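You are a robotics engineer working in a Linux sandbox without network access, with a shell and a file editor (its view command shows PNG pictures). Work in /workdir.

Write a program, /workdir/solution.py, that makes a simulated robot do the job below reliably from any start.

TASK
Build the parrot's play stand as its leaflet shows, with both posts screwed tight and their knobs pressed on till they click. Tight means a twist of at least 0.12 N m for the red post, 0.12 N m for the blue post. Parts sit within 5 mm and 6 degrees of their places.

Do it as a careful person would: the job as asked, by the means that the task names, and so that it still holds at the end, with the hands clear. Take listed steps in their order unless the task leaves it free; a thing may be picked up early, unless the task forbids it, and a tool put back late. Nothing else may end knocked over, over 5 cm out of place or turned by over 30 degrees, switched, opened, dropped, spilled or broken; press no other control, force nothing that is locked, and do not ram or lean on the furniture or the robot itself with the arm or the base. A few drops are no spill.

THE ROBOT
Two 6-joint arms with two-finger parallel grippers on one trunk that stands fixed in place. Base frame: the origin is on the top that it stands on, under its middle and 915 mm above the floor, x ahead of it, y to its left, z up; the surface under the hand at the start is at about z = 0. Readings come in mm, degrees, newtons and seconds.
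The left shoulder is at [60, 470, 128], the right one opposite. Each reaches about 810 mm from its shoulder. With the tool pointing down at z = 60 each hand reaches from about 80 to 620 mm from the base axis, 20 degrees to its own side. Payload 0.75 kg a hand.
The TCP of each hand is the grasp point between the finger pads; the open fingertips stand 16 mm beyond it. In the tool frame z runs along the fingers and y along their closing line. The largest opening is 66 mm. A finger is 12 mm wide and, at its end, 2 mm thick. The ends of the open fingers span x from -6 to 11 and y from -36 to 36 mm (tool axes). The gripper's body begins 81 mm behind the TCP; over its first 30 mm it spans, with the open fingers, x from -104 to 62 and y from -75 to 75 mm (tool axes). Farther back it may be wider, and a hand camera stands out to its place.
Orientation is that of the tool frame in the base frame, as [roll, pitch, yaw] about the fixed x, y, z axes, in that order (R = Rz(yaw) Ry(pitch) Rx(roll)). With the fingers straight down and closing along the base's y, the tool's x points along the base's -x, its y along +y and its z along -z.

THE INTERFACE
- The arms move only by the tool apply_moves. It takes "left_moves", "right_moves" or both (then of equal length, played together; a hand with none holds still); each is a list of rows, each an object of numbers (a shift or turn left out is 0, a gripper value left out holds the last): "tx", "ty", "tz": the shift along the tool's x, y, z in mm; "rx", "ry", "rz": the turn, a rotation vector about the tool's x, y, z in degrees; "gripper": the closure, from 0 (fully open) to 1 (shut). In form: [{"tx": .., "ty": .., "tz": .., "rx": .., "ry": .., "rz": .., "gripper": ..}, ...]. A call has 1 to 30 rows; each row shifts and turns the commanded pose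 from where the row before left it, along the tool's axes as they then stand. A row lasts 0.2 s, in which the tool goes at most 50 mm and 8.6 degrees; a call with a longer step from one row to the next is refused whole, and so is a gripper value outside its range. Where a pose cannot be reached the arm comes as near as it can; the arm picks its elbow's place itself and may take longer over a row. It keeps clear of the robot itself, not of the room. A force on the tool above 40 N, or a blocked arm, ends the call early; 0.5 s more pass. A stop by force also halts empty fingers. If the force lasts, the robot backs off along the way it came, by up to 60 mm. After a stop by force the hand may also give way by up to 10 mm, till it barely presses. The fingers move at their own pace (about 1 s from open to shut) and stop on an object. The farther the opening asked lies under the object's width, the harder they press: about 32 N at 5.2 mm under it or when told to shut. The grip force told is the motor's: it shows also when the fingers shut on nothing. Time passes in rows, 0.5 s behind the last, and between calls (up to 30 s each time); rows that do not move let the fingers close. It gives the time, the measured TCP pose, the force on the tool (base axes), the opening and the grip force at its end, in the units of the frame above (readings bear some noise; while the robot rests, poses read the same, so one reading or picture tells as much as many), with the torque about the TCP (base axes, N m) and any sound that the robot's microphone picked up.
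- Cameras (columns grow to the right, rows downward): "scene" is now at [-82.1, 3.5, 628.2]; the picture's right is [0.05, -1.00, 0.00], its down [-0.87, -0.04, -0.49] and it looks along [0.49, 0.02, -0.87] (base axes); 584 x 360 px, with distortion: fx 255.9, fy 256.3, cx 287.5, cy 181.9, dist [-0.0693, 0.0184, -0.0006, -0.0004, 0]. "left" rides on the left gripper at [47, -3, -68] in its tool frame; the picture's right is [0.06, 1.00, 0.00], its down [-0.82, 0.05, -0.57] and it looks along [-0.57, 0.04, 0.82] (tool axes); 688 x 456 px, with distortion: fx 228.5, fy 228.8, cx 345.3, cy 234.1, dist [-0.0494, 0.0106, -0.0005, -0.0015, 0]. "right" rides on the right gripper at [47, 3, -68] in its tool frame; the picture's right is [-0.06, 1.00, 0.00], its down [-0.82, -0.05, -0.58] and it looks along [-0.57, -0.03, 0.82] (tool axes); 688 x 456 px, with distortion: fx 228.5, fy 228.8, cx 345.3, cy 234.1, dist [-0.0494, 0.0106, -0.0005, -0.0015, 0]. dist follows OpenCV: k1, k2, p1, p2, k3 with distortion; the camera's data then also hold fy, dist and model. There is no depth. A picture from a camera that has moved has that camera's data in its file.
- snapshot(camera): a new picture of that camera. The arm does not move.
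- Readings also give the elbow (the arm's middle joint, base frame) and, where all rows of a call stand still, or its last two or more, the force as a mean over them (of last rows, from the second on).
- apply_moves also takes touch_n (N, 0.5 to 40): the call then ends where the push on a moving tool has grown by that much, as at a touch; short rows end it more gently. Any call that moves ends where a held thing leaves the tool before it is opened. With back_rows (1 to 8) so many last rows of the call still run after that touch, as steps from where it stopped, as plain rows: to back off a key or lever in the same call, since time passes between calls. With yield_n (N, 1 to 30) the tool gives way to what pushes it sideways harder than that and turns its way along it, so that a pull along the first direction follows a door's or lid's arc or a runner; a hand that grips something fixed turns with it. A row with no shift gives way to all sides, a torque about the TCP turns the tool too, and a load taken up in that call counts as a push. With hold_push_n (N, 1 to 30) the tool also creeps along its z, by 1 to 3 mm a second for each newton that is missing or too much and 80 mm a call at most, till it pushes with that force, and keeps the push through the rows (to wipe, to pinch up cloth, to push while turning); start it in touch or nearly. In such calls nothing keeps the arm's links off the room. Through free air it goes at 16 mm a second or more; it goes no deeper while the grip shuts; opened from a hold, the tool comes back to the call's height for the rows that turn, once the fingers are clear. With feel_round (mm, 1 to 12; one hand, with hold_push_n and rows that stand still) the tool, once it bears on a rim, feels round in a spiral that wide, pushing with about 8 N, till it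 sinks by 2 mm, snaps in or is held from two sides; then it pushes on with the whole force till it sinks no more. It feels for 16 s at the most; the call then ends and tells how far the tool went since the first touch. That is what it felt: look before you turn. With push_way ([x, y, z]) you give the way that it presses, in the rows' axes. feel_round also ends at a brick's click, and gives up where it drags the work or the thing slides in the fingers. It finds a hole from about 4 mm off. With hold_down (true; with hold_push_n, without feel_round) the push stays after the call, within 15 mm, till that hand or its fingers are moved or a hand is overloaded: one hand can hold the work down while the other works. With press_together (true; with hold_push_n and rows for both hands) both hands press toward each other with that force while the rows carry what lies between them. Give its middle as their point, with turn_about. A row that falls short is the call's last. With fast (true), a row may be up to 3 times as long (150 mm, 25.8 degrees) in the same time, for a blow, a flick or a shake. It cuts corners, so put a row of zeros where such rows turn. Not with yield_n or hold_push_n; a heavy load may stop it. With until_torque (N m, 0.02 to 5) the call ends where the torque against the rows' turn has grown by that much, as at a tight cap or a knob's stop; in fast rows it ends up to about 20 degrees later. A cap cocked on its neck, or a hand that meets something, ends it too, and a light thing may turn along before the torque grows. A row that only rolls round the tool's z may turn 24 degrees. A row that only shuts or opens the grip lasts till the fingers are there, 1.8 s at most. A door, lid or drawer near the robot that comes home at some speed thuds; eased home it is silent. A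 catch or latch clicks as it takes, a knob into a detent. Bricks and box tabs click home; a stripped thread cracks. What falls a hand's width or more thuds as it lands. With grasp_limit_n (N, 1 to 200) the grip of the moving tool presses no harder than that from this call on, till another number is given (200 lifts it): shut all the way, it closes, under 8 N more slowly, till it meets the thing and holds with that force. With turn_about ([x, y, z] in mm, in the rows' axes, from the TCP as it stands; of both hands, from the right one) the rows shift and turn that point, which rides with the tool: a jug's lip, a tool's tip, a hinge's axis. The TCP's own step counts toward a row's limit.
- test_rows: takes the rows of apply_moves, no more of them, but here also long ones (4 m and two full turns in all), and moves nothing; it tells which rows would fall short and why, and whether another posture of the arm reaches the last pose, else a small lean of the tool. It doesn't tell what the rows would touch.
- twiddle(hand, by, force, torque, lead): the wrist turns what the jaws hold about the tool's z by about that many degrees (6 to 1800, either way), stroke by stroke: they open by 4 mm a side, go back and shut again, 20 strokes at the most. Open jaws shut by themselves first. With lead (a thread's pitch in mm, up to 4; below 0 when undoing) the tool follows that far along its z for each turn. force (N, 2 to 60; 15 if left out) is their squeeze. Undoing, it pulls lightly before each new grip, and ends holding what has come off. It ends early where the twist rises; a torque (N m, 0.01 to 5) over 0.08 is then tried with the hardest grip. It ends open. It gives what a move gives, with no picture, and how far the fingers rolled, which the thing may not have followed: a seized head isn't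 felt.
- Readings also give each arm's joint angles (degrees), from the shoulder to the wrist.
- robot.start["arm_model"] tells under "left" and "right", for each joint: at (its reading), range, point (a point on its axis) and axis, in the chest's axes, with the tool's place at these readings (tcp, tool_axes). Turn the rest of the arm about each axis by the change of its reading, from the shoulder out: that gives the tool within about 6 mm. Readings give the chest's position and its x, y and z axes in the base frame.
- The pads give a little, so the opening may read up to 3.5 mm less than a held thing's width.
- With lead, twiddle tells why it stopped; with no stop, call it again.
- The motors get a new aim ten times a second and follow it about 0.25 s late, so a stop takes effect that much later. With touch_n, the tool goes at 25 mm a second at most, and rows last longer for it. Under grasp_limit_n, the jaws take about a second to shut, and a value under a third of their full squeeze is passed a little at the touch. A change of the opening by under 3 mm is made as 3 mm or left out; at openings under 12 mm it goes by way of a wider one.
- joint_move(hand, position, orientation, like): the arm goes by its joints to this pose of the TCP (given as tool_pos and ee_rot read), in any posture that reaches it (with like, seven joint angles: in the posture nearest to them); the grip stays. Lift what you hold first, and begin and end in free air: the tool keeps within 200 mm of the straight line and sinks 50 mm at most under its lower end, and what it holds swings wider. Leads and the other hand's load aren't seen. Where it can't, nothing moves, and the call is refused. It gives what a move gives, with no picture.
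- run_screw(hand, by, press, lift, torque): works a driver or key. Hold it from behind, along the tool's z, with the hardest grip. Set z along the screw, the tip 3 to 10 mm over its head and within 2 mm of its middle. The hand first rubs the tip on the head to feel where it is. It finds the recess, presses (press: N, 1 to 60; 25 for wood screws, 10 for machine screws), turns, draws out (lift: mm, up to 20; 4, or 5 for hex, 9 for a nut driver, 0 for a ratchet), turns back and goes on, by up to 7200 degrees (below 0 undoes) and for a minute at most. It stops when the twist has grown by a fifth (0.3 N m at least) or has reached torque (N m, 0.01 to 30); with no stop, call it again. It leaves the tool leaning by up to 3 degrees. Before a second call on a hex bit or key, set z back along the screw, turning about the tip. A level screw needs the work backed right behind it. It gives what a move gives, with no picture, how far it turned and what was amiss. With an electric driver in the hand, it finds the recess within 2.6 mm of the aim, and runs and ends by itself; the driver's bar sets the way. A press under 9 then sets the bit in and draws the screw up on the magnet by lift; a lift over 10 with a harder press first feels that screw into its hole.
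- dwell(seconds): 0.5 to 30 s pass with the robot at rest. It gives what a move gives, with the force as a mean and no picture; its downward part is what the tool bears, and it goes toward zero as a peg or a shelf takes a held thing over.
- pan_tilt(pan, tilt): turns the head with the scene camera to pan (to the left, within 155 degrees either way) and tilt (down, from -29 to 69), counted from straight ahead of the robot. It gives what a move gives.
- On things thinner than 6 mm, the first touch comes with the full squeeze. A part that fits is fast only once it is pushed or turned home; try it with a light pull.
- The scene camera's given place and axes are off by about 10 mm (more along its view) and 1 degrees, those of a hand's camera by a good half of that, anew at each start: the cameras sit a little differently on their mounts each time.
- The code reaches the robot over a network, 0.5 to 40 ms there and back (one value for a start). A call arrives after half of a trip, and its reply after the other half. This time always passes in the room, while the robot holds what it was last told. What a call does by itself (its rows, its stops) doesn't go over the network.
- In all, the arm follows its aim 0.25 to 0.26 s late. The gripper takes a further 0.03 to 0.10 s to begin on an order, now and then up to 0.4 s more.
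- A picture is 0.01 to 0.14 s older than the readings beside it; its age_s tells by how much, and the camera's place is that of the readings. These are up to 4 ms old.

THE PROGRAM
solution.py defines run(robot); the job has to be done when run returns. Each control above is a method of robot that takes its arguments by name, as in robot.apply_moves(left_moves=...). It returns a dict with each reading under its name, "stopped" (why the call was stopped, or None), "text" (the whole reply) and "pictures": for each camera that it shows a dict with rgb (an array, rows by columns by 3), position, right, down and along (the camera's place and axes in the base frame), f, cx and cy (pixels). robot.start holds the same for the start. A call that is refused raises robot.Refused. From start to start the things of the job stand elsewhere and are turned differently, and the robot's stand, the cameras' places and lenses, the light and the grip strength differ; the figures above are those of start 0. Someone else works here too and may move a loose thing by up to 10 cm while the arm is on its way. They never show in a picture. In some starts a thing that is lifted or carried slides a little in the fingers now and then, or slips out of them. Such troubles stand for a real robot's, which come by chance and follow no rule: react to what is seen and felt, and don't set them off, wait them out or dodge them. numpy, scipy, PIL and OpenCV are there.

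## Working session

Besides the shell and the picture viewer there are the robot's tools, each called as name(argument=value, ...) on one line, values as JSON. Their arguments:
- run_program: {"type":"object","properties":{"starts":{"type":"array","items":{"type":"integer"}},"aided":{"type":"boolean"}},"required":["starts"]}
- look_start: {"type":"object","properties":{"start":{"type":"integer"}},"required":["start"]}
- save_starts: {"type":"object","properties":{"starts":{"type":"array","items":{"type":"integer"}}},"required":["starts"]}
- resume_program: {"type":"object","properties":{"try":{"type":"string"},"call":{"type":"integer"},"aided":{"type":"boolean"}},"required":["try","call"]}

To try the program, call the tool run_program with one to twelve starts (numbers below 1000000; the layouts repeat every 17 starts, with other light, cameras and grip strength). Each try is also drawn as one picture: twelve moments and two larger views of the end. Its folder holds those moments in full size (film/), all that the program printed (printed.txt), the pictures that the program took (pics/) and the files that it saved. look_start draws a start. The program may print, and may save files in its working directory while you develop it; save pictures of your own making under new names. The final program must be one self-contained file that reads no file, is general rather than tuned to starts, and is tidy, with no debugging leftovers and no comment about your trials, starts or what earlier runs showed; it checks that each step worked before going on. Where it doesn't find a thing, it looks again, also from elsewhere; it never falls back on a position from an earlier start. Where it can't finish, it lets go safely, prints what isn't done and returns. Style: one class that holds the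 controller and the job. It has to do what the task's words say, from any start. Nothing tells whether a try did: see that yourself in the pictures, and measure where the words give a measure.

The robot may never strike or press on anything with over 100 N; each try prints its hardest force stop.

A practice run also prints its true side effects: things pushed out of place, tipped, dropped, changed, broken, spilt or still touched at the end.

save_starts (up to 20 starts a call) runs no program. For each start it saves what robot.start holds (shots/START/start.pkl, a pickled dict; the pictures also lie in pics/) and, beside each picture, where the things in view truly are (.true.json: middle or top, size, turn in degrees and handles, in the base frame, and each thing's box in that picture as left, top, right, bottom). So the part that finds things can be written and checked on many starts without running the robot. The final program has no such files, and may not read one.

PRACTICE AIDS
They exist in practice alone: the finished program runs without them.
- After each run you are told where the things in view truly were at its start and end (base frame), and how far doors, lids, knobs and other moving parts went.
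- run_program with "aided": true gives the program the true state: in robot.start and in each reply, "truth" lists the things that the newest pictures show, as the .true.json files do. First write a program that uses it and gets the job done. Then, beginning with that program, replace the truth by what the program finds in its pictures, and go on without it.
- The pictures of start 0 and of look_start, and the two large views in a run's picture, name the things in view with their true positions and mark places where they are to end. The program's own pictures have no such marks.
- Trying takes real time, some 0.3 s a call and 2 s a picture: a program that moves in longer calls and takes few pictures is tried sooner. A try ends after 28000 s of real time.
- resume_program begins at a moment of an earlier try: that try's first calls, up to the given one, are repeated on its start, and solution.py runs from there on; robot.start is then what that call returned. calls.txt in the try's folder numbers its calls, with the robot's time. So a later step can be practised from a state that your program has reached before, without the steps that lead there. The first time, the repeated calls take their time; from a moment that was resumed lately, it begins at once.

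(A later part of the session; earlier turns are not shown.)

View /workdir/dev/c.png

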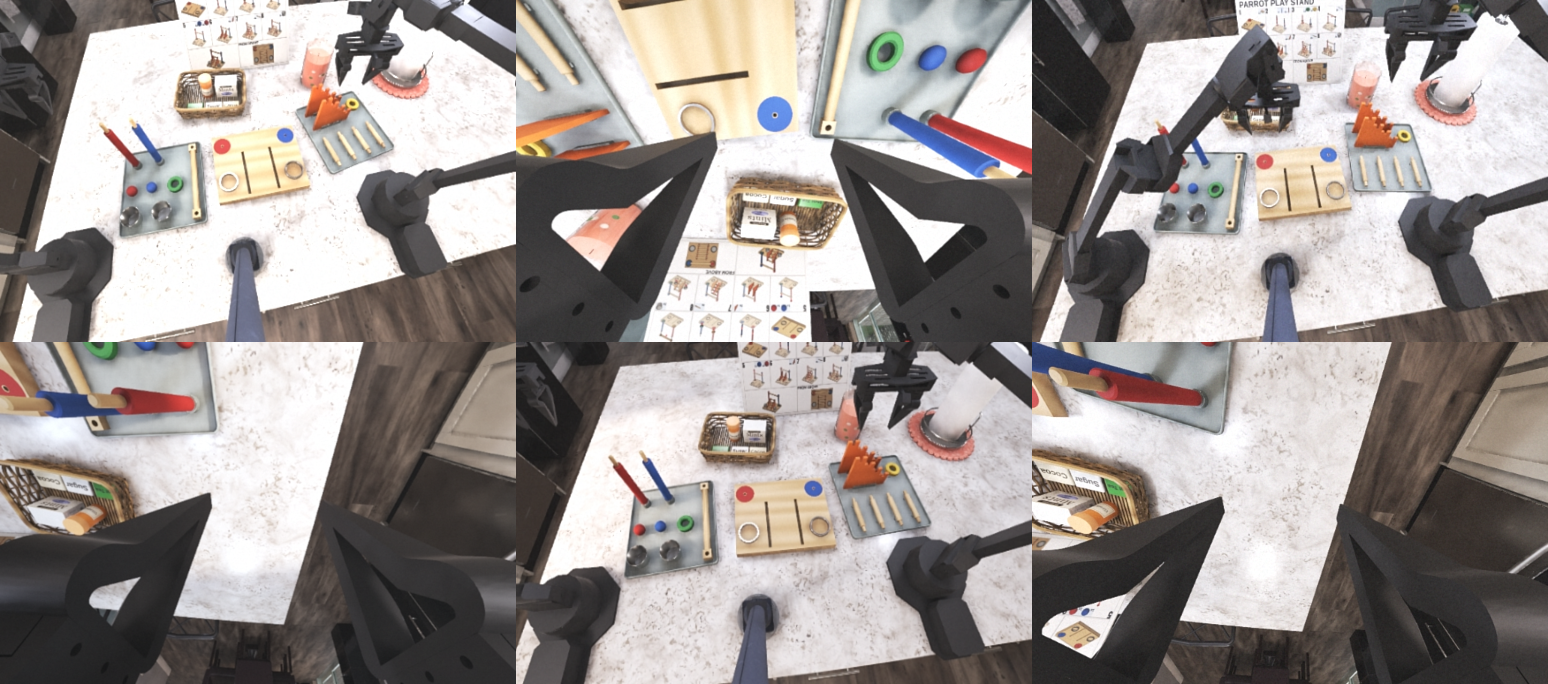

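```bash
cd /workdir; python3 - <<'EOF'
import cv2,numpy as np
ims=[cv2.resize(cv2.imread('runs/068_start64/pics/000_%s.png'%c),(600,400)) for c in ('scene','left','right')]
cv2.imwrite('dev/c.png',np.hstack(ims))
im=cv2.imread('runs/068_start64/pics/000_right.png');print((im.min(2)>248).mean())
EOF
```

```text
0.6468851999184007
```

View /workdir/dev/c.png

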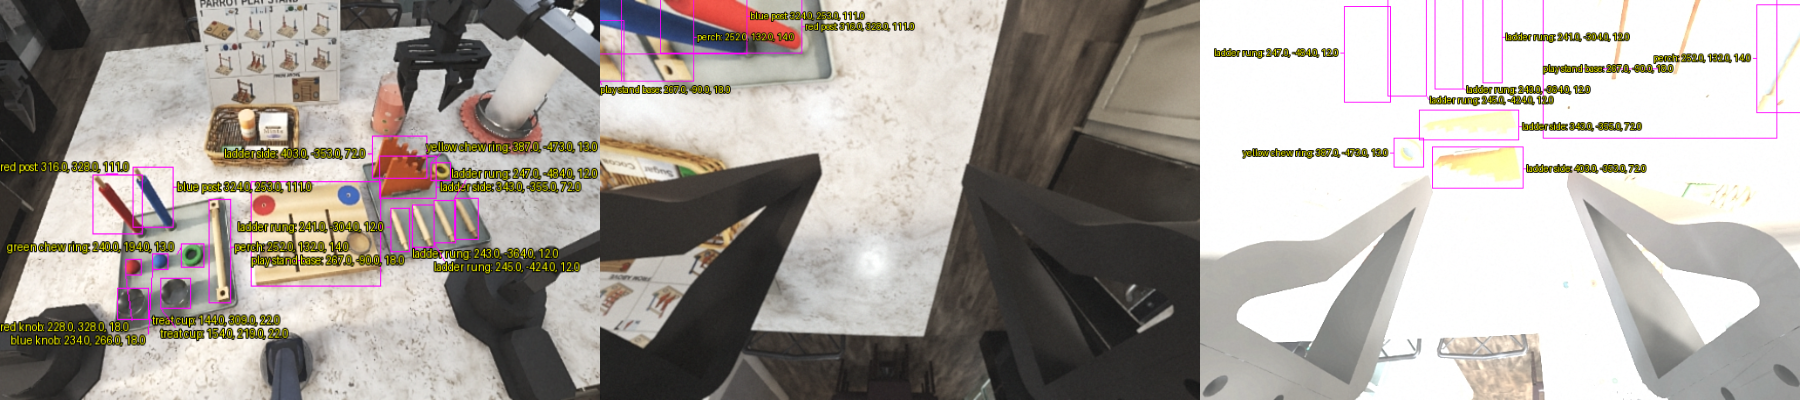

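```bash
cd /workdir; cat src/a_geometry.py src/b_shapes.py src/c_parts.py; cp dev/dev_solution.py solution.py
```

```text
"""Builds the parrot's play stand with two arms, steered by the hand cameras.

Lengths are in mm and angles in degrees.  A pose is a 4 x 4 matrix, in the robot's base frame unless said otherwise.
"""
from contextlib import suppress
from itertools import groupby, islice
from types import SimpleNamespace as Record

import cv2
import numpy as np
from scipy.linalg import block_diag
from scipy.spatial.transform import Rotation

X, Y, Z = np.eye(3)


# ---------------------------------------------------------------- poses (most of these also take stacks of them)

def length(v):
    return np.linalg.norm(v, axis=-1)


def unit(v):
    v = np.asarray(v, float)
    return v / np.maximum(length(v), 1e-9)[..., None]


def cross(a, b):
    return a[..., [1, 2, 0]] * b[..., [2, 0, 1]] - a[..., [2, 0, 1]] * b[..., [1, 2, 0]]


def turn(vector):
    """The rotation matrix of a rotation vector."""
    return cv2.Rodrigues(np.radians(np.asarray(vector, float)))[0]


def turn_of(matrix):
    """The rotation vector of a rotation matrix."""
    return Rotation.from_matrix(matrix[..., :3, :3]).as_rotvec(degrees=True)


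def about(axis, angle):
    """The pose that turns about axis 0, 1 or 2."""
    angle = np.radians(angle)
    i, j = (axis + 1) % 3, (axis + 2) % 3
    t = np.zeros(np.shape(angle) + (4, 4))
    t[..., axis, axis] = t[..., 3, 3] = 1
    t[..., i, i] = t[..., j, j] = np.cos(angle)
    t[..., j, i], t[..., i, j] = np.sin(angle), -np.sin(angle)
    return t


def pose(place=(0, 0, 0), axes=None):
    t = np.tile(np.eye(4), np.shape(place)[:-1] + (1, 1))
    t[..., :3, 3] = place
    if axes is not None:
        t[..., :3, :3] = axes
    return t


def flat(x, y, z, yaw=0.0):
    return pose((x, y, z)) @ about(2, yaw)


def inverse(t):
    back = np.swapaxes(t[..., :3, :3], -1, -2)
    return pose(-(back @ t[..., :3, 3:])[..., 0], back)


def apply(t, points):
    return np.asarray(points, float) @ np.swapaxes(t[..., :3, :3], -1, -2) + (t[..., None, :3, 3] if t.ndim > 2 else t[:3, 3])


def shifted(t, shift):
    return pose(shift) @ t


def nudged(t, step):
    """The pose shifted by step[:3] and turned about its own origin by step[3:], in the outer axes."""
    return pose(t[:3, 3] + step[:3], turn(step[3:6]) @ t[:3, :3])


def gap(a, b):
    """The step with which nudged() takes pose a to pose b."""
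    return np.r_[b[:3, 3] - a[:3, 3], turn_of(b[:3, :3] @ a[:3, :3].T)]


def between(a, b, count):
    """So many evenly spaced poses after a, up to b."""
    step = gap(a, b)
    return np.array([nudged(a, step * (i + 1) / count) for i in range(count)])


def yaw_of(t):
    return np.degrees(np.arctan2(t[1, 0], t[0, 0]))


def wrap(angle, period=360.0):
    return (angle + period / 2) % period - period / 2


def angle_between(a, b):
    return np.degrees(np.arccos(np.clip((unit(a) * unit(b)).sum(-1), -1, 1)))


def align(a, b):
    """The smallest rotation that takes direction a to direction b."""
    return turn(unit(np.cross(a, b)) * angle_between(a, b))


def twists(points, axes):
    """How turns of one degree about these axes shift and turn whatever lies at the origin: a column for each."""
    axes = np.radians(axes)
    return np.vstack([cross(np.broadcast_to(points, axes.shape), axes).T, axes.T])


# ---------------------------------------------------------------- shapes
# A shape lists what of a thing can be seen (edges, rods, a ball), the room it takes up (solids), and the paint to
# look for when searching for it (probes).  An edge is a set of points, each with its tangent and the normals of the
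# two faces that meet there; a painted edge lies within one face.

HUES = ('wood', 'red', 'blue', 'green', 'yellow', 'orange', 'dark', 'steel', 'finger')
STEP = 3.0
NO_SPHERES = np.zeros((0, 4))


def edge(points, tangents, first, second, hue, painted=False, step=STEP):
    rows = np.zeros((len(points), 15))
    rows[:, 0:3], rows[:, 3:6], rows[:, 6:9], rows[:, 9:12] = points, tangents, first, second
    rows[:, 12:] = HUES.index(hue), step, painted
    return rows


def spread(a, b, step=STEP):
    a, b = np.asarray(a, float), np.asarray(b, float)
    count = max(2, round(length(b - a) / step))
    return a + np.outer((np.arange(count) + 1) / (count + 1), b - a)


def line(a, b, first, second, hue, painted=False, step=STEP):
    return edge(spread(a, b, step), unit(np.subtract(b, a)), first, second, hue, painted, step)


def spokes(count, axis=Z):
    """So many directions all round an axis."""
    u = unit(cross(axis, Y if abs(axis[1]) < 0.9 else X))
    angles = np.linspace(0, 2 * np.pi, count, endpoint=False)
    return np.outer(np.cos(angles), u) + np.outer(np.sin(angles), cross(axis, u))


def circle(centre, axis, radius, hue, painted=False, side=1, step=2.5, bevel=(0, 0)):
    """A rim whose flat face looks along axis; side is -1 where the thing lies outside the circle."""
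    out = spokes(max(12, round(6.3 * radius / step)), axis)
    return edge(centre + radius * out, cross(axis, out), unit(axis + bevel[0] * side * out),
                unit(side * out + bevel[1] * axis), hue, painted, step)


def outline(corners, normal, hue, painted=False, step=STEP):
    """The edges of a flat face whose corners run anticlockwise about its normal."""
    corners = np.asarray(corners, float)
    return np.vstack([line(a, b, normal, unit(cross(b - a, normal)), hue, painted, step)
                      for a, b in zip(corners, np.roll(corners, -1, 0))])


def prism(corners, rise, hue, step=STEP):
    """The edges of a face (corners anticlockwise about rise) that is drawn out by rise."""
    corners, up = np.asarray(corners, float), unit(rise)
    rows = [outline(corners + rise, up, hue, step=step), outline(corners[::-1], -up, hue, step=step)]
    for a, b, c in zip(np.roll(corners, 1, 0), corners, np.roll(corners, -1, 0)):
        if cross(b - a, c - b) @ up > 0:
            rows.append(line(b, b + rise, unit(cross(b - a, up)), unit(cross(c - b, up)), hue, step=step))
    return np.vstack(rows)


def rectangle(x0, x1, y0, y1, z):
    return [(x0, y0, z), (x1, y0, z), (x1, y1, z), (x0, y1, z)]


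def rod(a, b, radius, hue):
    points = spread(a, b)
    rows = np.zeros((len(points), 9))
    rows[:, 0:3], rows[:, 3:6], rows[:, 6:] = points, unit(np.subtract(b, a)), (radius, HUES.index(hue), STEP)
    return rows


def box(x0, x1, y0, y1, z0, z1, round_about=None):
    """A solid: a box, or the cylinder in it about the given axis (0, 1 or 2)."""
    low, high = np.array([x0, y0, z0], float), np.array([x1, y1, z1], float)
    return Record(middle=(low + high) / 2, half=(high - low) / 2, axis=round_about)


def drum(radius, z0, z1, x=0.0, y=0.0):
    return box(x - radius, x + radius, y - radius, y + radius, z0, z1, 2)


def lattice(xs, ys, zs):
    return np.stack(np.meshgrid(xs, ys, zs, indexing='ij'), -1).reshape(-1, 3).astype(float)


def beads(solid, most=8.0):
    """Spheres (x, y, z, radius) that fill a solid."""
    radius = min(most, solid.half.min())
    reach = solid.half - radius
    points = lattice(*[np.linspace(-r, r, int(np.ceil(2 * r / max(1.5 * radius, 9))) + 1) for r in reach])
    if solid.axis is not None:
        across = np.arange(3) != solid.axis
        points[:, across] /= np.maximum(length(points[:, across]) / max(reach[across][0], 1e-6), 1)[:, None]
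    return np.c_[points + solid.middle, np.full(len(points), radius)]


def moved_spheres(t, spheres):
    centres = apply(t, spheres[:, :3])
    return np.concatenate([centres, np.broadcast_to(spheres[:, 3:], centres.shape[:-1] + (1,))], -1)


def sphere_gaps(spheres, others):
    """The distance from each sphere to the nearest of the others."""
    others = np.swapaxes(others, -1, -2)
    centres = others[..., :3, :]
    squares = (spheres[..., :3] ** 2).sum(-1, keepdims=True) + (centres ** 2).sum(-2, keepdims=True) - 2 * spheres[..., :3] @ centres
    return (np.sqrt(np.maximum(squares, 0)) - spheres[..., 3:] - others[..., 3:, :]).min(-1)


def shape(edges=(), rods=(), ball=None, well=None, solids=(), probes=(), period=0, rest=0.0, falls=()):
    """period is the turn about z after which it looks the same (0: any), rest the height of its origin on a top.

    falls are the other poses in which it may come to lie on a top.  A well is an edge inside the thing, with the
    radius and height of the mouth through which it shows.
    """
    corners = np.array([solid.middle + sign * solid.half for solid in solids for sign in (-1, 1)] or [np.zeros(3)])
    middle, half = (corners.max(0) + corners.min(0)) / 2, np.ptp(corners, axis=0) / 2
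    return Record(edges=np.vstack([np.zeros((0, 15)), *edges]), rods=np.vstack([np.zeros((0, 9)), *rods]), ball=ball, well=well,
                  solids=solids, beads=np.vstack([NO_SPHERES, *map(beads, solids)]), middle=middle, half=half,
                  radius=length(half) + 2, probes=probes, period=period, lies=[pose(rest * Z), *falls])


def turnable(form, place):
    """Whether a turn about the vertical shows on a shape in that pose."""
    return bool(form.period or abs(place[2, 2]) < 0.9)


def contour(form, eye):
    """The points of a shape that can show as an edge from eye: rows of point, tangent, outward way, hue, spacing,
    and the point at which its line of sight leaves the shape.
    """
    e = form.edges
    sight = unit(eye - e[:, 0:3])
    first, second = (sight * e[:, 6:9]).sum(1), (sight * e[:, 9:12]).sum(1)
    painted = e[:, 14] > 0
    out = np.where(painted[:, None], e[:, 9:12], e[:, 6:9] + e[:, 9:12])
    rows = [np.c_[e[:, 0:6], out, e[:, 12:14]][np.where(painted, first > 0.15, first * second < 0)]]
    r = form.rods
    across = eye - r[:, 0:3]
    across -= (across * r[:, 3:6]).sum(1, keepdims=True) * r[:, 3:6]
    cos = r[:, 6] / np.maximum(length(across), 1e-6)
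    r, across, cos = r[cos < 0.9], unit(across[cos < 0.9]), cos[cos < 0.9, None]
    for sign in (1, -1):
        out = cos * across + sign * np.sqrt(1 - cos ** 2) * cross(r[:, 3:6], across)
        rows.append(np.c_[r[:, 0:3] + r[:, 6:7] * out, r[:, 3:6], out, r[:, 7:9]])
    if form.ball:
        middle, radius, hue = form.ball
        way = unit(eye - middle)
        cos = min(radius / length(eye - middle), 0.9)
        rim = circle(middle + radius * cos * way, way, radius * np.sqrt(1 - cos ** 2), hue, step=2.0)
        rows.append(np.c_[rim[:, 0:6], rim[:, 9:14]][rim[:, 2] > 1.0])
    rows = [np.c_[some, some[:, 0:3]] for some in rows]
    if form.well and eye[2] > form.well[2]:
        floor, radius, height = form.well
        exits = floor[:, 0:3] + (eye - floor[:, 0:3]) * (height - floor[:, 2:3]) / (eye[2] - floor[:, 2:3])
        rows.append(np.c_[floor[:, 0:6], floor[:, 9:14], exits][length(exits[:, :2]) < radius])
    return np.vstack(rows)


def hides(solid, eye, points, margins):
    """Which of the points lie behind the solid, grown by their margins, as seen from eye."""
    start, way, half = eye - solid.middle, points - eye, np.maximum(solid.half + margins[:, None], 0.1)
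    way = np.where(np.abs(way) < 1e-9, 1e-9, way)
    a, b = (-half - start) / way, (half - start) / way
    enter, leave = np.minimum(a, b), np.maximum(a, b)
    if solid.axis is not None:
        i, j = [k for k in range(3) if k != solid.axis]
        square = way[:, i] ** 2 + way[:, j] ** 2
        middle = -(start[i] * way[:, i] + start[j] * way[:, j]) / square
        chord = middle ** 2 - (start[i] ** 2 + start[j] ** 2 - half[:, i] ** 2) / square
        root = np.sqrt(np.maximum(chord, 0))
        enter[:, i], leave[:, i] = middle - root, np.where(chord > 0, middle + root, -1)
    enter, leave = enter.max(1), leave.min(1)
    return (enter < leave) & (enter < 1 - (2.0 + 2 * np.maximum(margins, 0)) / length(way)) & (leave > 0)


def behind_spheres(spheres, eye, points):
    """For each of the points, whether any sphere (x, y, z, radius) stands between it and eye."""
    centres = spheres[:, :3] - eye
    along = unit(points - eye) @ centres.T
    return (((centres ** 2).sum(1) - along ** 2 < spheres[:, 3] ** 2) & (along > 0)
            & (along < length(points - eye)[:, None])).any(1)


def distance_to(solid, points):
    """The distance of the points from the solid, below zero inside it."""
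    d = np.abs(points - solid.middle)
    if solid.axis is None:
        d = d - solid.half
    else:
        i, j = [k for k in range(3) if k != solid.axis]
        d = np.stack([np.hypot(d[..., i], d[..., j]) - solid.half[i], d[..., solid.axis] - solid.half[solid.axis]], -1)
    return length(np.maximum(d, 0)) + np.minimum(d.max(-1), 0)


# ---------------------------------------------------------------- the kit

TRAY_FLOOR, TRAY_RIM, BASE_TOP = 5.0, 13.0, 26.0
POST_X, POST_Y, STUD, SHOULDER, POST_LENGTH = 108.0, 72.0, 14.0, 174.0, 205.0
SLOT_X, SLOT_Y, SLOT_DEPTH = 45.0, -30.0, 16.0
CUP_X, CUP_Y = 102.4, -54.9
STAIRS = [(-52.5 + 35 * k, 50.0 + 28 * k) for k in range(4)]  # middle and top of each step of a ladder side
NOTCH_DEPTH, PEG = 12.0, 4.4
BOTH = (-1, 1)


def base_shape():
    edges = [prism(rectangle(-140, 140, -110, 110, 0), BASE_TOP * Z, 'wood', 5.0)]
    probes = [(lattice((-125, -65, -20, 20, 65, 125), (-98, -5, 25), [BASE_TOP]), 'wood', 1.0),
              (spokes(24) * [190, 160, 0] + BASE_TOP * Z, 'wood', -0.3)]
    for sign, hue in zip(BOTH, ('red', 'blue')):
        disc = np.array([sign * POST_X, POST_Y, BASE_TOP])
        edges += [circle(disc, Z, 28.7, hue, True),
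                  outline(rectangle(sign * SLOT_X - 4.35, sign * SLOT_X + 4.35, SLOT_Y - 70.4, SLOT_Y + 70.4, BASE_TOP),
                          Z, 'dark', True)]
        probes += [(disc + 21 * spokes(8), hue, 1.0), (disc + 37 * spokes(8), hue, -0.5)]
    return shape(edges, solids=[box(-140, 140, -110, 110, 0, BASE_TOP),
                                *[drum(29, BASE_TOP, BASE_TOP + 8.5, sign * CUP_X, CUP_Y) for sign in BOTH]],
                 probes=probes, period=360)


def post_shape(hue):
    """The origin is the tip of the threaded stud."""
    heights = np.linspace(35, 165, 6)
    return shape([circle(SHOULDER * Z, Z, 11, hue), circle(STUD * Z, -Z, 11, hue), circle(POST_LENGTH * Z, Z, 5, 'wood')],
                 [rod((STUD + 8) * Z, SHOULDER * Z, 11, hue), rod(SHOULDER * Z, (POST_LENGTH - 1) * Z, 5, 'wood')],
                 solids=[drum(3, 0, STUD), drum(11, STUD, SHOULDER), drum(5, SHOULDER, POST_LENGTH)],
                 probes=[(lattice((-4, 4), (-4, 4), heights), hue, 1.0), (lattice((-14, 14), (-14, 14), heights), hue, -0.4),
                         (lattice([0], [0], (0, 200)), hue, -0.3), (lattice([0], [0], (182, 190, 198)), 'wood', 0.1)],
                 rest=3.0, falls=[pose((-94, 0, 11)) @ about(1, 90)])


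def ring_shape(hue):
    edges = [circle(13.7 * Z, Z, 12, hue, side=-1)]
    for top, way in ((16, Z), (0, -Z)):
        edges += [circle(top * Z - 2.3 * way, way, 24, hue, bevel=(1, 0)), circle(top * Z, way, 21.7, hue, bevel=(0, 1))]
    return shape(edges, [rod(2 * Z, 14 * Z, 24, hue)], solids=[drum(6, 0.5, 15.5, *17.5 * way[:2]) for way in spokes(12)],
                 probes=[(18 * spokes(12) + 14 * Z, hue, 1.0), (35 * spokes(12) + 9 * Z, hue, -0.7)])


def knob_shape(hue):
    return shape(ball=(11.9 * Z, 15.7, hue), solids=[drum(14.5, 6.5, 17.5), drum(10.5, 0, 23.5)],
                 probes=[(9 * spokes(8) + 12 * Z, hue, 1.0), (25 * spokes(12) + 12 * Z, hue, -2.0)])


def perch_shape():
    ends = [(sign * POST_X - 12, sign * POST_X + 12) for sign in BOTH]
    along = np.linspace(-114, 114, 14)
    return shape([*[prism(rectangle(*end, -12, 12, 0), 18 * Z, 'wood') for end in ends],
                  *[circle(sign * POST_X * X + 9 * (Z + way), way, 5.5, 'dark', True, step=2) for sign in BOTH for way in (Z, -Z)]],
                 [rod((-96, 0, 9), (96, 0, 9), 9, 'wood')],
                 solids=[box(-96, 96, -9, 9, 0, 18, 0), *[box(*end, -12, 12, 0, 18) for end in ends]],
                 probes=[(lattice(along, (-4, 4), [10]), 'wood', 1.0), (lattice(along, (-19, 19), [10]), 'wood', -1.0),
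                         (lattice((-130, 130), [0], [10]), 'wood', -0.3)], period=180)


def side_shape():
    """A ladder side stands across x, with its tall end toward +y."""
    corners, solids, inside, outside = [(-70, 0), (70, 0)], [], [], [(0, -80, 25), (0, 80, 25), (0, 80, 105)]
    for middle, top in STAIRS[::-1]:
        floor = top - NOTCH_DEPTH
        corners += [(middle + 17.5, top), (middle + 5.1, top), (middle + 5.1, floor), (middle - 5.1, floor),
                    (middle - 5.1, top), (middle - 17.5, top)]
        solids += [box(-4, 4, middle - 17.5, middle + 17.5, 0, floor), box(-4, 4, middle - 17.5, middle - 5.1, floor - 5, top),
                   box(-4, 4, middle + 5.1, middle + 17.5, floor - 5, top)]
        inside += [(0, middle + shift, height) for shift in (-11, 11) for height in (15, top - 5)]
        outside += [(0, middle - 5, top + 15), (-12, middle, 0), (12, middle, 0)]
    edges = prism([(-4, y, z) for y, z in corners], 8 * X, 'orange')
    return shape([edges[(edges[:, 2] > 12) | (np.abs(edges[:, 1]) > 45)]], solids=solids, period=360,
                 probes=[(np.array(inside, float), 'orange', 1.0), (np.array(outside, float), 'orange', -0.8)])


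def rung_shape():
    """The origin is the middle of the rung, which lies along x."""
    along = np.linspace(-35, 35, 6)
    return shape([circle(sign * end * X, sign * X, radius, 'wood', step=2) for sign in BOTH for end, radius in ((39, 7.5), (55, PEG))],
                 [rod(-39 * X, 39 * X, 7.5, 'wood'), *[rod(sign * 39 * X, sign * 55 * X, PEG, 'wood') for sign in BOTH]],
                 solids=[box(-39, 39, -7.5, 7.5, -7.5, 7.5, 0), box(-55, 55, -PEG, PEG, -PEG, PEG, 0)],
                 probes=[(lattice(along, (-3, 3), [0]), 'wood', 0.75), (lattice((-49, 49), [0], [0]), 'wood', 0.25),
                         (lattice(along, (-15, 15), [0]), 'wood', -1.0), (lattice((-64, 64), [0], [0]), 'wood', -0.5)],
                 period=180, rest=7.3)


def cup_shape():
    return shape([circle(35 * Z, Z, 27.1, 'steel', True)], well=(circle(1.5 * Z, Z, 20.75, 'steel'), 24.5, 35),
                 solids=[drum(23.3, 0, 17), drum(26.5, 17, 34.5)],
                 probes=[(27.5 * way[None] + 35 * Z, 'rim %d' % (k % 12), 1 / 24) for k, way in enumerate(spokes(24))])


HOLDERS = {'post': shape(solids=[drum(13, -3, STUD)]), 'side': shape(solids=[box(-9, 9, -42, 42, 0, 12)])}  # fixed to the trays


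def finger_shape(opening):
    """The edges of the fingers that their own camera sees, in the tool's frame."""
    lines = (((7, 0, 16), (-2.4, 0, 15.9), (0, -1, 0.3)), ((-2.4, 0, 15.9), (-28.86, 7.25, -55), (-0.3, -1, 0)),
             ((7.84, 2.43, 14), (15.29, 19.91, -25), (1, 1, 0)))
    return shape([line((a + opening / 2 * Y) * [1, sign, 1], (b + opening / 2 * Y) * [1, sign, 1], (0.3, 0, -1),
                       np.multiply(out, [1, sign, 1]), 'finger', True, 2.0) for a, b, out in lines for sign in BOTH])


def kit():
    """The shape of each thing by its name, in the order in which they are best searched for."""
    return {'base': base_shape(), 'red post': post_shape('red'), 'blue post': post_shape('blue'),
            'red knob': knob_shape('red'), 'blue knob': knob_shape('blue'),
            'yellow ring': ring_shape('yellow'), 'green ring': ring_shape('green'), 'perch': perch_shape(),
            **{f'side {k}': side_shape() for k in (1, 2)}, **{f'rung {k}': rung_shape() for k in (1, 2, 3, 4)},
            **{f'cup {k}': cup_shape() for k in (1, 2)}}
```

run_program(starts=[64,105,110,115,116,117,118,119], aided=true)

```text
start 64: the program ran to its end; ended at 32 s after 15 calls; force stops 0; side effects: none; picture: runs/069_start64/film.png
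truly, at the start (base frame, mm): play stand base middle [267.0, -90.0, 18.0], turned -90.0 degrees; ladder side middle [343.0, -355.0, 72.0], turned 2.0 degrees; ladder side middle [403.0, -353.0, 72.0], turned 2.0 degrees; ladder rung middle [241.0, -304.0, 12.0], turned -88.0 degrees; ladder rung middle [243.0, -364.0, 12.0], turned -88.0 degrees; ladder rung middle [245.0, -424.0, 12.0], turned -88.0 degrees; ladder rung middle [247.0, -484.0, 12.0], turned -88.0 degrees; treat cup middle [144.0, 309.0, 22.0], turned -84.0 degrees; treat cup middle [154.0, 219.0, 22.0], turned -84.0 degrees; yellow chew ring middle [387.0, -473.0, 13.0], turned -88.0 degrees; green chew ring middle [240.0, 194.0, 13.0], turned -84.0 degrees; perch middle [252.0, 132.0, 14.0], turned 6.0 degrees; red post middle [316.0, 328.0, 111.0], turned -84.0 degrees; red knob middle [228.0, 328.0, 18.0], turned -84.0 degrees; blue post middle [324.0, 253.0, 111.0], turned -84.0 degrees; blue knob middle [234.0, 266.0, 18.0], turned -84.0 degrees
truly, at the end (base frame, mm): play stand base middle [267.0, -90.0, 18.0], turned -90.0 degrees; ladder side middle [343.0, -355.0, 72.0], turned 2.0 degrees; ladder side middle [403.0, -353.0, 72.0], turned 2.0 degrees; ladder rung middle [241.0, -304.0, 12.0], turned -88.0 degrees; ladder rung middle [243.0, -364.0, 12.0], turned -88.0 degrees; ladder rung middle [245.0, -424.0, 12.0], turned -88.0 degrees; ladder rung middle [247.0, -484.0, 12.0], turned -88.0 degrees; treat cup middle [144.0, 309.0, 22.0], turned -84.0 degrees; treat cup middle [154.0, 219.0, 22.0], turned -84.0 degrees; yellow chew ring middle [387.0, -473.0, 13.0], turned -88.0 degrees; green chew ring middle [240.0, 194.0, 13.0], turned -84.0 degrees; perch middle [252.0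, 132.0, 14.0], turned 6.0 degrees; red post middle [316.0, 328.0, 111.0], turned -84.0 degrees; red knob middle [228.0, 328.0, 18.0], turned -84.0 degrees; blue post middle [324.0, 253.0, 111.0], turned -84.0 degrees; blue knob middle [234.0, 266.0, 18.0], turned -84.0 degrees
Giving up: the right camera shows neither the base nor its own fingers clearly
Not done: red post, blue post, yellow ring, green ring, perch, red knob, blue knob, side 1, side 2, rung 1, rung 2, rung 3, rung 4, cup 1, cup 2

start 105: the program ran to its end; ended at 979 s after 696 calls; force stops 0; side effects: none; picture: runs/069_start105/film.png
truly, at the start (base frame, mm): play stand base middle [268.0, -88.0, 18.0], turned -90.0 degrees; ladder side middle [348.0, -375.0, 72.0], turned 2.0 degrees; ladder side middle [408.0, -373.0, 72.0], turned 2.0 degrees; ladder rung middle [246.0, -324.0, 12.0], turned -88.0 degrees; ladder rung middle [248.0, -384.0, 12.0], turned -88.0 degrees; ladder rung middle [250.0, -444.0, 12.0], turned -88.0 degrees; ladder rung middle [252.0, -504.0, 12.0], turned -88.0 degrees; treat cup middle [178.0, 322.0, 22.0], turned -97.0 degrees; treat cup middle [166.0, 233.0, 22.0], turned -97.0 degrees; yellow chew ring middle [392.0, -493.0, 13.0], turned -88.0 degrees; green chew ring middle [244.0, 188.0, 13.0], turned -97.0 degrees; perch middle [241.0, 126.0, 14.0], turned -7.0 degrees; red post middle [349.0, 300.0, 111.0], turned -97.0 degrees; red knob middle [263.0, 321.0, 18.0], turned -97.0 degrees; blue post middle [340.0, 226.0, 111.0], turned -97.0 degrees; blue knob middle [255.0, 260.0, 18.0], turned -97.0 degrees
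truly, at the end (base frame, mm): play stand base middle [263.0, -85.0, 18.0], turned -89.0 degrees; ladder side middle [233.0, -40.0, 77.0], turned -89.0 degrees; ladder side middle [234.0, -131.0, 77.0], turned -89.0 degrees; ladder rung middle [182.0, -86.0, 52.0], turned 1.0 degrees; ladder rung middle [217.0, -86.0, 81.0], turned 1.0 degrees; ladder rung middle [252.0, -85.0, 108.0], turned 1.0 degrees; ladder rung middle [286.0, -86.0, 136.0], turned 1.0 degrees; treat cup middle [208.0, 16.0, 43.0], turned -125.0 degrees; treat cup middle [211.0, -188.0, 43.0], turned -67.0 degrees; yellow chew ring middle [335.0, 24.0, 34.0], turned -128.0 degrees; green chew ring middle [336.0, -192.0, 34.0], turned 122.0 degrees; perch middle [335.0, -84.0, 195.0], turned -89.0 degrees; red post middle [334.0, 24.0, 115.0], turned -52.0 degrees; red knob middle [334.0, 24.0, 218.0], turned -127.0 degrees; blue post middle [337.0, -192.0, 115.0], turned -107.0 degrees; blue knob middle [337.0, -192.0, 218.0], turned -141.0 degrees
The play stand is built.

start 110: the program ran to its end; ended at 995 s after 716 calls; force stops 0; side effects: none; picture: runs/069_start110/film.png
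truly, at the start (base frame, mm): play stand base middle [267.0, -90.0, 18.0], turned -90.0 degrees; ladder side middle [350.0, -372.0, 72.0], turned 4.0 degrees; ladder side middle [410.0, -368.0, 72.0], turned 4.0 degrees; ladder rung middle [246.0, -325.0, 12.0], turned -86.0 degrees; ladder rung middle [250.0, -385.0, 12.0], turned -86.0 degrees; ladder rung middle [254.0, -444.0, 12.0], turned -86.0 degrees; ladder rung middle [258.0, -504.0, 12.0], turned -86.0 degrees; treat cup middle [172.0, 318.0, 22.0], turned -85.0 degrees; treat cup middle [180.0, 228.0, 22.0], turned -85.0 degrees; yellow chew ring middle [398.0, -489.0, 13.0], turned -86.0 degrees; green chew ring middle [265.0, 200.0, 13.0], turned -85.0 degrees; perch middle [275.0, 138.0, 14.0], turned 5.0 degrees; red post middle [345.0, 332.0, 111.0], turned -85.0 degrees; red knob middle [256.0, 335.0, 18.0], turned -85.0 degrees; blue post middle [351.0, 257.0, 111.0], turned -85.0 degrees; blue knob middle [261.0, 273.0, 18.0], turned -85.0 degrees
truly, at the end (base frame, mm): play stand base middle [266.0, -90.0, 18.0], turned -92.0 degrees; ladder side middle [235.0, -135.0, 77.0], turned -92.0 degrees; ladder side middle [237.0, -44.0, 77.0], turned -92.0 degrees; ladder rung middle [184.0, -88.0, 52.0], turned -1.0 degrees; ladder rung middle [219.0, -89.0, 80.0], turned -1.0 degrees; ladder rung middle [254.0, -89.0, 108.0], turned -1.0 degrees; ladder rung middle [289.0, -92.0, 136.0], turned -1.0 degrees; treat cup middle [208.0, -191.0, 43.0], turned -117.0 degrees; treat cup middle [215.0, 13.0, 43.0], turned -102.0 degrees; yellow chew ring middle [341.0, 17.0, 34.0], turned -133.0 degrees; green chew ring middle [334.0, -201.0, 34.0], turned 138.0 degrees; perch middle [338.0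, -93.0, 195.0], turned 88.0 degrees; red post middle [341.0, 16.0, 115.0], turned -20.0 degrees; red knob middle [341.0, 16.0, 218.0], turned -119.0 degrees; blue post middle [335.0, -200.0, 115.0], turned 155.0 degrees; blue knob middle [335.0, -200.0, 218.0], turned -147.0 degrees
The play stand is built.

start 115: the program ran to its end; ended at 934 s after 689 calls; force stops 0; side effects: none; picture: runs/069_start115/film.png
truly, at the start (base frame, mm): play stand base middle [267.0, -90.0, 18.0], turned -90.0 degrees; ladder side middle [343.0, -355.0, 72.0], turned 2.0 degrees; ladder side middle [403.0, -353.0, 72.0], turned 2.0 degrees; ladder rung middle [241.0, -304.0, 12.0], turned -88.0 degrees; ladder rung middle [243.0, -364.0, 12.0], turned -88.0 degrees; ladder rung middle [245.0, -424.0, 12.0], turned -88.0 degrees; ladder rung middle [247.0, -484.0, 12.0], turned -88.0 degrees; treat cup middle [144.0, 309.0, 22.0], turned -84.0 degrees; treat cup middle [154.0, 219.0, 22.0], turned -84.0 degrees; yellow chew ring middle [387.0, -473.0, 13.0], turned -88.0 degrees; green chew ring middle [240.0, 194.0, 13.0], turned -84.0 degrees; perch middle [252.0, 132.0, 14.0], turned 6.0 degrees; red post middle [316.0, 328.0, 111.0], turned -84.0 degrees; red knob middle [228.0, 328.0, 18.0], turned -84.0 degrees; blue post middle [324.0, 253.0, 111.0], turned -84.0 degrees; blue knob middle [234.0, 266.0, 18.0], turned -84.0 degrees
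truly, at the end (base frame, mm): play stand base middle [264.0, -87.0, 18.0], turned -89.0 degrees; ladder side middle [233.0, -43.0, 77.0], turned -89.0 degrees; ladder side middle [235.0, -133.0, 77.0], turned -89.0 degrees; ladder rung middle [181.0, -88.0, 52.0], turned 1.0 degrees; ladder rung middle [216.0, -88.0, 80.0], turned 1.0 degrees; ladder rung middle [251.0, -87.0, 108.0], turned 1.0 degrees; ladder rung middle [286.0, -87.0, 136.0], turned 1.0 degrees; treat cup middle [212.0, -189.0, 43.0], turned -112.0 degrees; treat cup middle [207.0, 13.0, 43.0], turned -83.0 degrees; yellow chew ring middle [334.0, 22.0, 34.0], turned -127.0 degrees; green chew ring middle [336.0, -194.0, 34.0], turned 143.0 degrees; perch middle [336.0, -87.0, 195.0], turned 91.0 degrees; red post middle [334.0, 22.0, 115.0], turned -19.0 degrees; red knob middle [334.0, 22.0, 218.0], turned -68.0 degrees; blue post middle [337.0, -194.0, 115.0], turned 160.0 degrees; blue knob middle [337.0, -194.0, 218.0], turned -125.0 degrees
truly, parts that move: second island drawer slides from 0 (shut) to 400 (open) mm: 0 at the start, 0 to 0 on the way, 0 at the end
The play stand is built.

start 116: the program ran to its end; ended at 1000 s after 735 calls; force stops 0; side effects: none; picture: runs/069_start116/film.png
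truly, at the start (base frame, mm): play stand base middle [267.0, -90.0, 18.0], turned -90.0 degrees; ladder side middle [368.0, -375.0, 72.0], turned 11.0 degrees; ladder side middle [427.0, -364.0, 72.0], turned 11.0 degrees; ladder rung middle [259.0, -341.0, 12.0], turned -79.0 degrees; ladder rung middle [271.0, -400.0, 12.0], turned -79.0 degrees; ladder rung middle [282.0, -459.0, 12.0], turned -79.0 degrees; ladder rung middle [293.0, -517.0, 12.0], turned -79.0 degrees; treat cup middle [162.0, 304.0, 22.0], turned -90.0 degrees; treat cup middle [162.0, 214.0, 22.0], turned -90.0 degrees; yellow chew ring middle [429.0, -486.0, 13.0], turned -79.0 degrees; green chew ring middle [245.0, 179.0, 13.0], turned -90.0 degrees; perch middle [250.0, 117.0, 14.0], turned 0.0 degrees; red post middle [335.0, 304.0, 111.0], turned -90.0 degrees; red knob middle [247.0, 314.0, 18.0], turned -90.0 degrees; blue post middle [335.0, 229.0, 111.0], turned -90.0 degrees; blue knob middle [247.0, 252.0, 18.0], turned -90.0 degrees
truly, at the end (base frame, mm): play stand base middle [265.0, -87.0, 18.0], turned -91.0 degrees; ladder side middle [237.0, -41.0, 77.0], turned -91.0 degrees; ladder side middle [234.0, -132.0, 77.0], turned -91.0 degrees; ladder rung middle [183.0, -85.0, 52.0], turned -1.0 degrees; ladder rung middle [288.0, -89.0, 136.0], turned -1.0 degrees; ladder rung middle [218.0, -86.0, 80.0], turned -1.0 degrees; ladder rung middle [253.0, -87.0, 108.0], turned -1.0 degrees; treat cup middle [214.0, 16.0, 43.0], turned -105.0 degrees; treat cup middle [209.0, -186.0, 43.0], turned -62.0 degrees; yellow chew ring middle [339.0, 18.0, 34.0], turned -129.0 degrees; green chew ring middle [335.0, -196.0, 34.0], turned 157.0 degrees; perch middle [338.0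, -88.0, 195.0], turned 89.0 degrees; red post middle [340.0, 19.0, 115.0], turned -13.0 degrees; red knob middle [340.0, 19.0, 218.0], turned -119.0 degrees; blue post middle [335.0, -197.0, 115.0], turned -106.0 degrees; blue knob middle [335.0, -197.0, 218.0], turned -151.0 degrees
The play stand is built.

start 117: the program ran to its end; ended at 1005 s after 728 calls; force stops 0; side effects: none; picture: runs/069_start117/film.png
truly, at the start (base frame, mm): play stand base middle [267.0, -90.0, 18.0], turned -90.0 degrees; ladder side middle [361.0, -371.0, 72.0], turned -3.0 degrees; ladder side middle [421.0, -375.0, 72.0], turned -3.0 degrees; ladder rung middle [264.0, -312.0, 12.0], turned -93.0 degrees; ladder rung middle [261.0, -372.0, 12.0], turned -93.0 degrees; ladder rung middle [258.0, -432.0, 12.0], turned -93.0 degrees; ladder rung middle [255.0, -492.0, 12.0], turned -93.0 degrees; treat cup middle [186.0, 328.0, 22.0], turned -99.0 degrees; treat cup middle [172.0, 239.0, 22.0], turned -99.0 degrees; yellow chew ring middle [395.0, -493.0, 13.0], turned -93.0 degrees; green chew ring middle [249.0, 192.0, 13.0], turned -99.0 degrees; perch middle [244.0, 130.0, 14.0], turned -9.0 degrees; red post middle [357.0, 301.0, 111.0], turned -99.0 degrees; red knob middle [272.0, 325.0, 18.0], turned -99.0 degrees; blue post middle [346.0, 227.0, 111.0], turned -99.0 degrees; blue knob middle [262.0, 264.0, 18.0], turned -99.0 degrees
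truly, at the end (base frame, mm): play stand base middle [264.0, -88.0, 18.0], turned -90.0 degrees; ladder side middle [234.0, -43.0, 77.0], turned -90.0 degrees; ladder side middle [235.0, -134.0, 77.0], turned -90.0 degrees; ladder rung middle [182.0, -88.0, 52.0], turned 0.0 degrees; ladder rung middle [218.0, -87.0, 81.0], turned 0.0 degrees; ladder rung middle [287.0, -87.0, 136.0], turned 0.0 degrees; ladder rung middle [252.0, -87.0, 108.0], turned 0.0 degrees; treat cup middle [209.0, 14.0, 43.0], turned -127.0 degrees; treat cup middle [211.0, -190.0, 43.0], turned -69.0 degrees; yellow chew ring middle [335.0, 19.0, 34.0], turned -108.0 degrees; green chew ring middle [338.0, -195.0, 34.0], turned 112.0 degrees; perch middle [336.0, -88.0, 195.0], turned -90.0 degrees; red post middle [336.0, 20.0, 115.0], turned -96.0 degrees; red knob middle [336.0, 20.0, 218.0], turned -130.0 degrees; blue post middle [337.0, -196.0, 115.0], turned -114.0 degrees; blue knob middle [337.0, -196.0, 218.0], turned -145.0 degrees
truly, parts that move: first island drawer slides from 0 (shut) to 400 (open) mm: 0 at the start, 0 to 0 on the way, 0 at the end
Trouble with the blue post: the blue post has slid back to where it was
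The play stand is built.

start 118: the program ran to its end; ended at 528 s after 372 calls; force stops 0; side effects: gym perch is still touched; picture: runs/069_start118/film.png
truly, at the start (base frame, mm): play stand base middle [267.0, -90.0, 18.0], turned -90.0 degrees; ladder side middle [339.0, -372.0, 72.0], turned 15.0 degrees; ladder side middle [397.0, -356.0, 72.0], turned 15.0 degrees; ladder rung middle [228.0, -345.0, 12.0], turned -75.0 degrees; ladder rung middle [244.0, -403.0, 12.0], turned -75.0 degrees; ladder rung middle [259.0, -461.0, 12.0], turned -75.0 degrees; ladder rung middle [274.0, -519.0, 12.0], turned -75.0 degrees; treat cup middle [154.0, 306.0, 22.0], turned -83.0 degrees; treat cup middle [165.0, 217.0, 22.0], turned -83.0 degrees; yellow chew ring middle [408.0, -477.0, 13.0], turned -75.0 degrees; green chew ring middle [251.0, 192.0, 13.0], turned -83.0 degrees; perch middle [264.0, 131.0, 14.0], turned 7.0 degrees; red post middle [326.0, 327.0, 111.0], turned -83.0 degrees; red knob middle [237.0, 327.0, 18.0], turned -83.0 degrees; blue post middle [335.0, 253.0, 111.0], turned -83.0 degrees; blue knob middle [245.0, 265.0, 18.0], turned -83.0 degrees
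truly, at the end (base frame, mm): play stand base middle [292.0, -53.0, 18.0], turned -74.0 degrees; ladder side middle [339.0, -372.0, 72.0], turned 15.0 degrees; ladder side middle [397.0, -356.0, 72.0], turned 15.0 degrees; ladder rung middle [228.0, -345.0, 12.0], turned -75.0 degrees; ladder rung middle [244.0, -403.0, 12.0], turned -75.0 degrees; ladder rung middle [259.0, -461.0, 12.0], turned -75.0 degrees; ladder rung middle [274.0, -519.0, 12.0], turned -75.0 degrees; treat cup middle [154.0, 306.0, 22.0], turned -83.0 degrees; treat cup middle [165.0, 217.0, 22.0], turned -83.0 degrees; yellow chew ring middle [331.0, 71.0, 34.0], turned -74.0 degrees; green chew ring middle [392.0, -136.0, 34.0], turned 159.0 degrees; perch middle [316.0, 521.0, 325.0], turned -171.0 degrees; red post middle [331.0, 71.0, 115.0], turned -6.0 degrees; red knob middle [237.0, 327.0, 18.0], turned -83.0 degrees; blue post middle [391.0, -137.0, 115.0], turned 177.0 degrees; blue knob middle [245.0, 265.0, 18.0], turned -83.0 degrees
Trouble with the perch: the perch does not go all the way down
Trouble with the perch: the perch cannot be put there as it is held
Trouble with the perch: the left arm finds no clear way
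Trouble with the perch: the perch cannot be put there as it is held
Trouble with the perch: the left arm finds no clear way
Trouble with the perch: the perch cannot be put there as it is held
Trouble with the perch: the left arm finds no clear way
Trouble with the perch: the perch cannot be put there as it is held
Giving up: the perch could not be put in its place
the left arm finds no clear way
Not done: perch, red knob, blue knob, side 1, side 2, rung 1, rung 2, rung 3, rung 4, cup 1, cup 2

start 119: the program ran to its end; ended at 1143 s after 869 calls; force stops 0; side effects: none; picture: runs/069_start119/film.png
truly, at the start (base frame, mm): play stand base middle [263.0, -74.0, 18.0], turned -173.0 degrees; ladder side middle [358.0, -336.0, 72.0], turned 15.0 degrees; ladder side middle [416.0, -321.0, 72.0], turned 15.0 degrees; ladder rung middle [247.0, -310.0, 12.0], turned -75.0 degrees; ladder rung middle [263.0, -368.0, 12.0], turned -75.0 degrees; ladder rung middle [278.0, -426.0, 12.0], turned -75.0 degrees; ladder rung middle [294.0, -484.0, 12.0], turned -75.0 degrees; treat cup middle [191.0, 311.0, 22.0], turned -91.0 degrees; treat cup middle [190.0, 221.0, 22.0], turned -91.0 degrees; yellow chew ring middle [427.0, -442.0, 13.0], turned -75.0 degrees; green chew ring middle [273.0, 185.0, 13.0], turned -91.0 degrees; perch middle [277.0, 123.0, 14.0], turned -1.0 degrees; red post middle [364.0, 309.0, 111.0], turned -91.0 degrees; red knob middle [276.0, 320.0, 18.0], turned -91.0 degrees; blue post middle [363.0, 234.0, 111.0], turned -91.0 degrees; blue knob middle [276.0, 258.0, 18.0], turned -91.0 degrees
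truly, at the end (base frame, mm): play stand base middle [259.0, -78.0, 18.0], turned -175.0 degrees; ladder side middle [302.0, -45.0, 77.0], turned -175.0 degrees; ladder side middle [212.0, -52.0, 77.0], turned -175.0 degrees; ladder rung middle [253.0, 4.0, 52.0], turned -85.0 degrees; ladder rung middle [256.0, -31.0, 80.0], turned -85.0 degrees; ladder rung middle [259.0, -66.0, 108.0], turned 95.0 degrees; ladder rung middle [262.0, -101.0, 136.0], turned -85.0 degrees; treat cup middle [152.0, -32.0, 43.0], turned -56.0 degrees; treat cup middle [356.0, -15.0, 43.0], turned -161.0 degrees; yellow chew ring middle [372.0, -142.0, 34.0], turned -179.0 degrees; green chew ring middle [157.0, -159.0, 34.0], turned -49.0 degrees; perch middle [265.0, -150.0, 195.0], turned 5.0 degrees; red post middle [373.0, -141.0, 115.0], turned -19.0 degrees; red knob middle [373.0, -141.0, 218.0], turned -11.0 degrees; blue post middle [157.0, -159.0, 115.0], turned 73.0 degrees; blue knob middle [157.0, -159.0, 218.0], turned -56.0 degrees
truly, parts that move: second island drawer slides from 0 (shut) to 400 (open) mm: 0 at the start, 0 to 0 on the way, 0 at the end; first island drawer slides from 0 (shut) to 400 (open) mm: 0 at the start, 0 to 0 on the way, 0 at the end
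Trouble with the side 2: the side 2 does not go in
The play stand is built.
```

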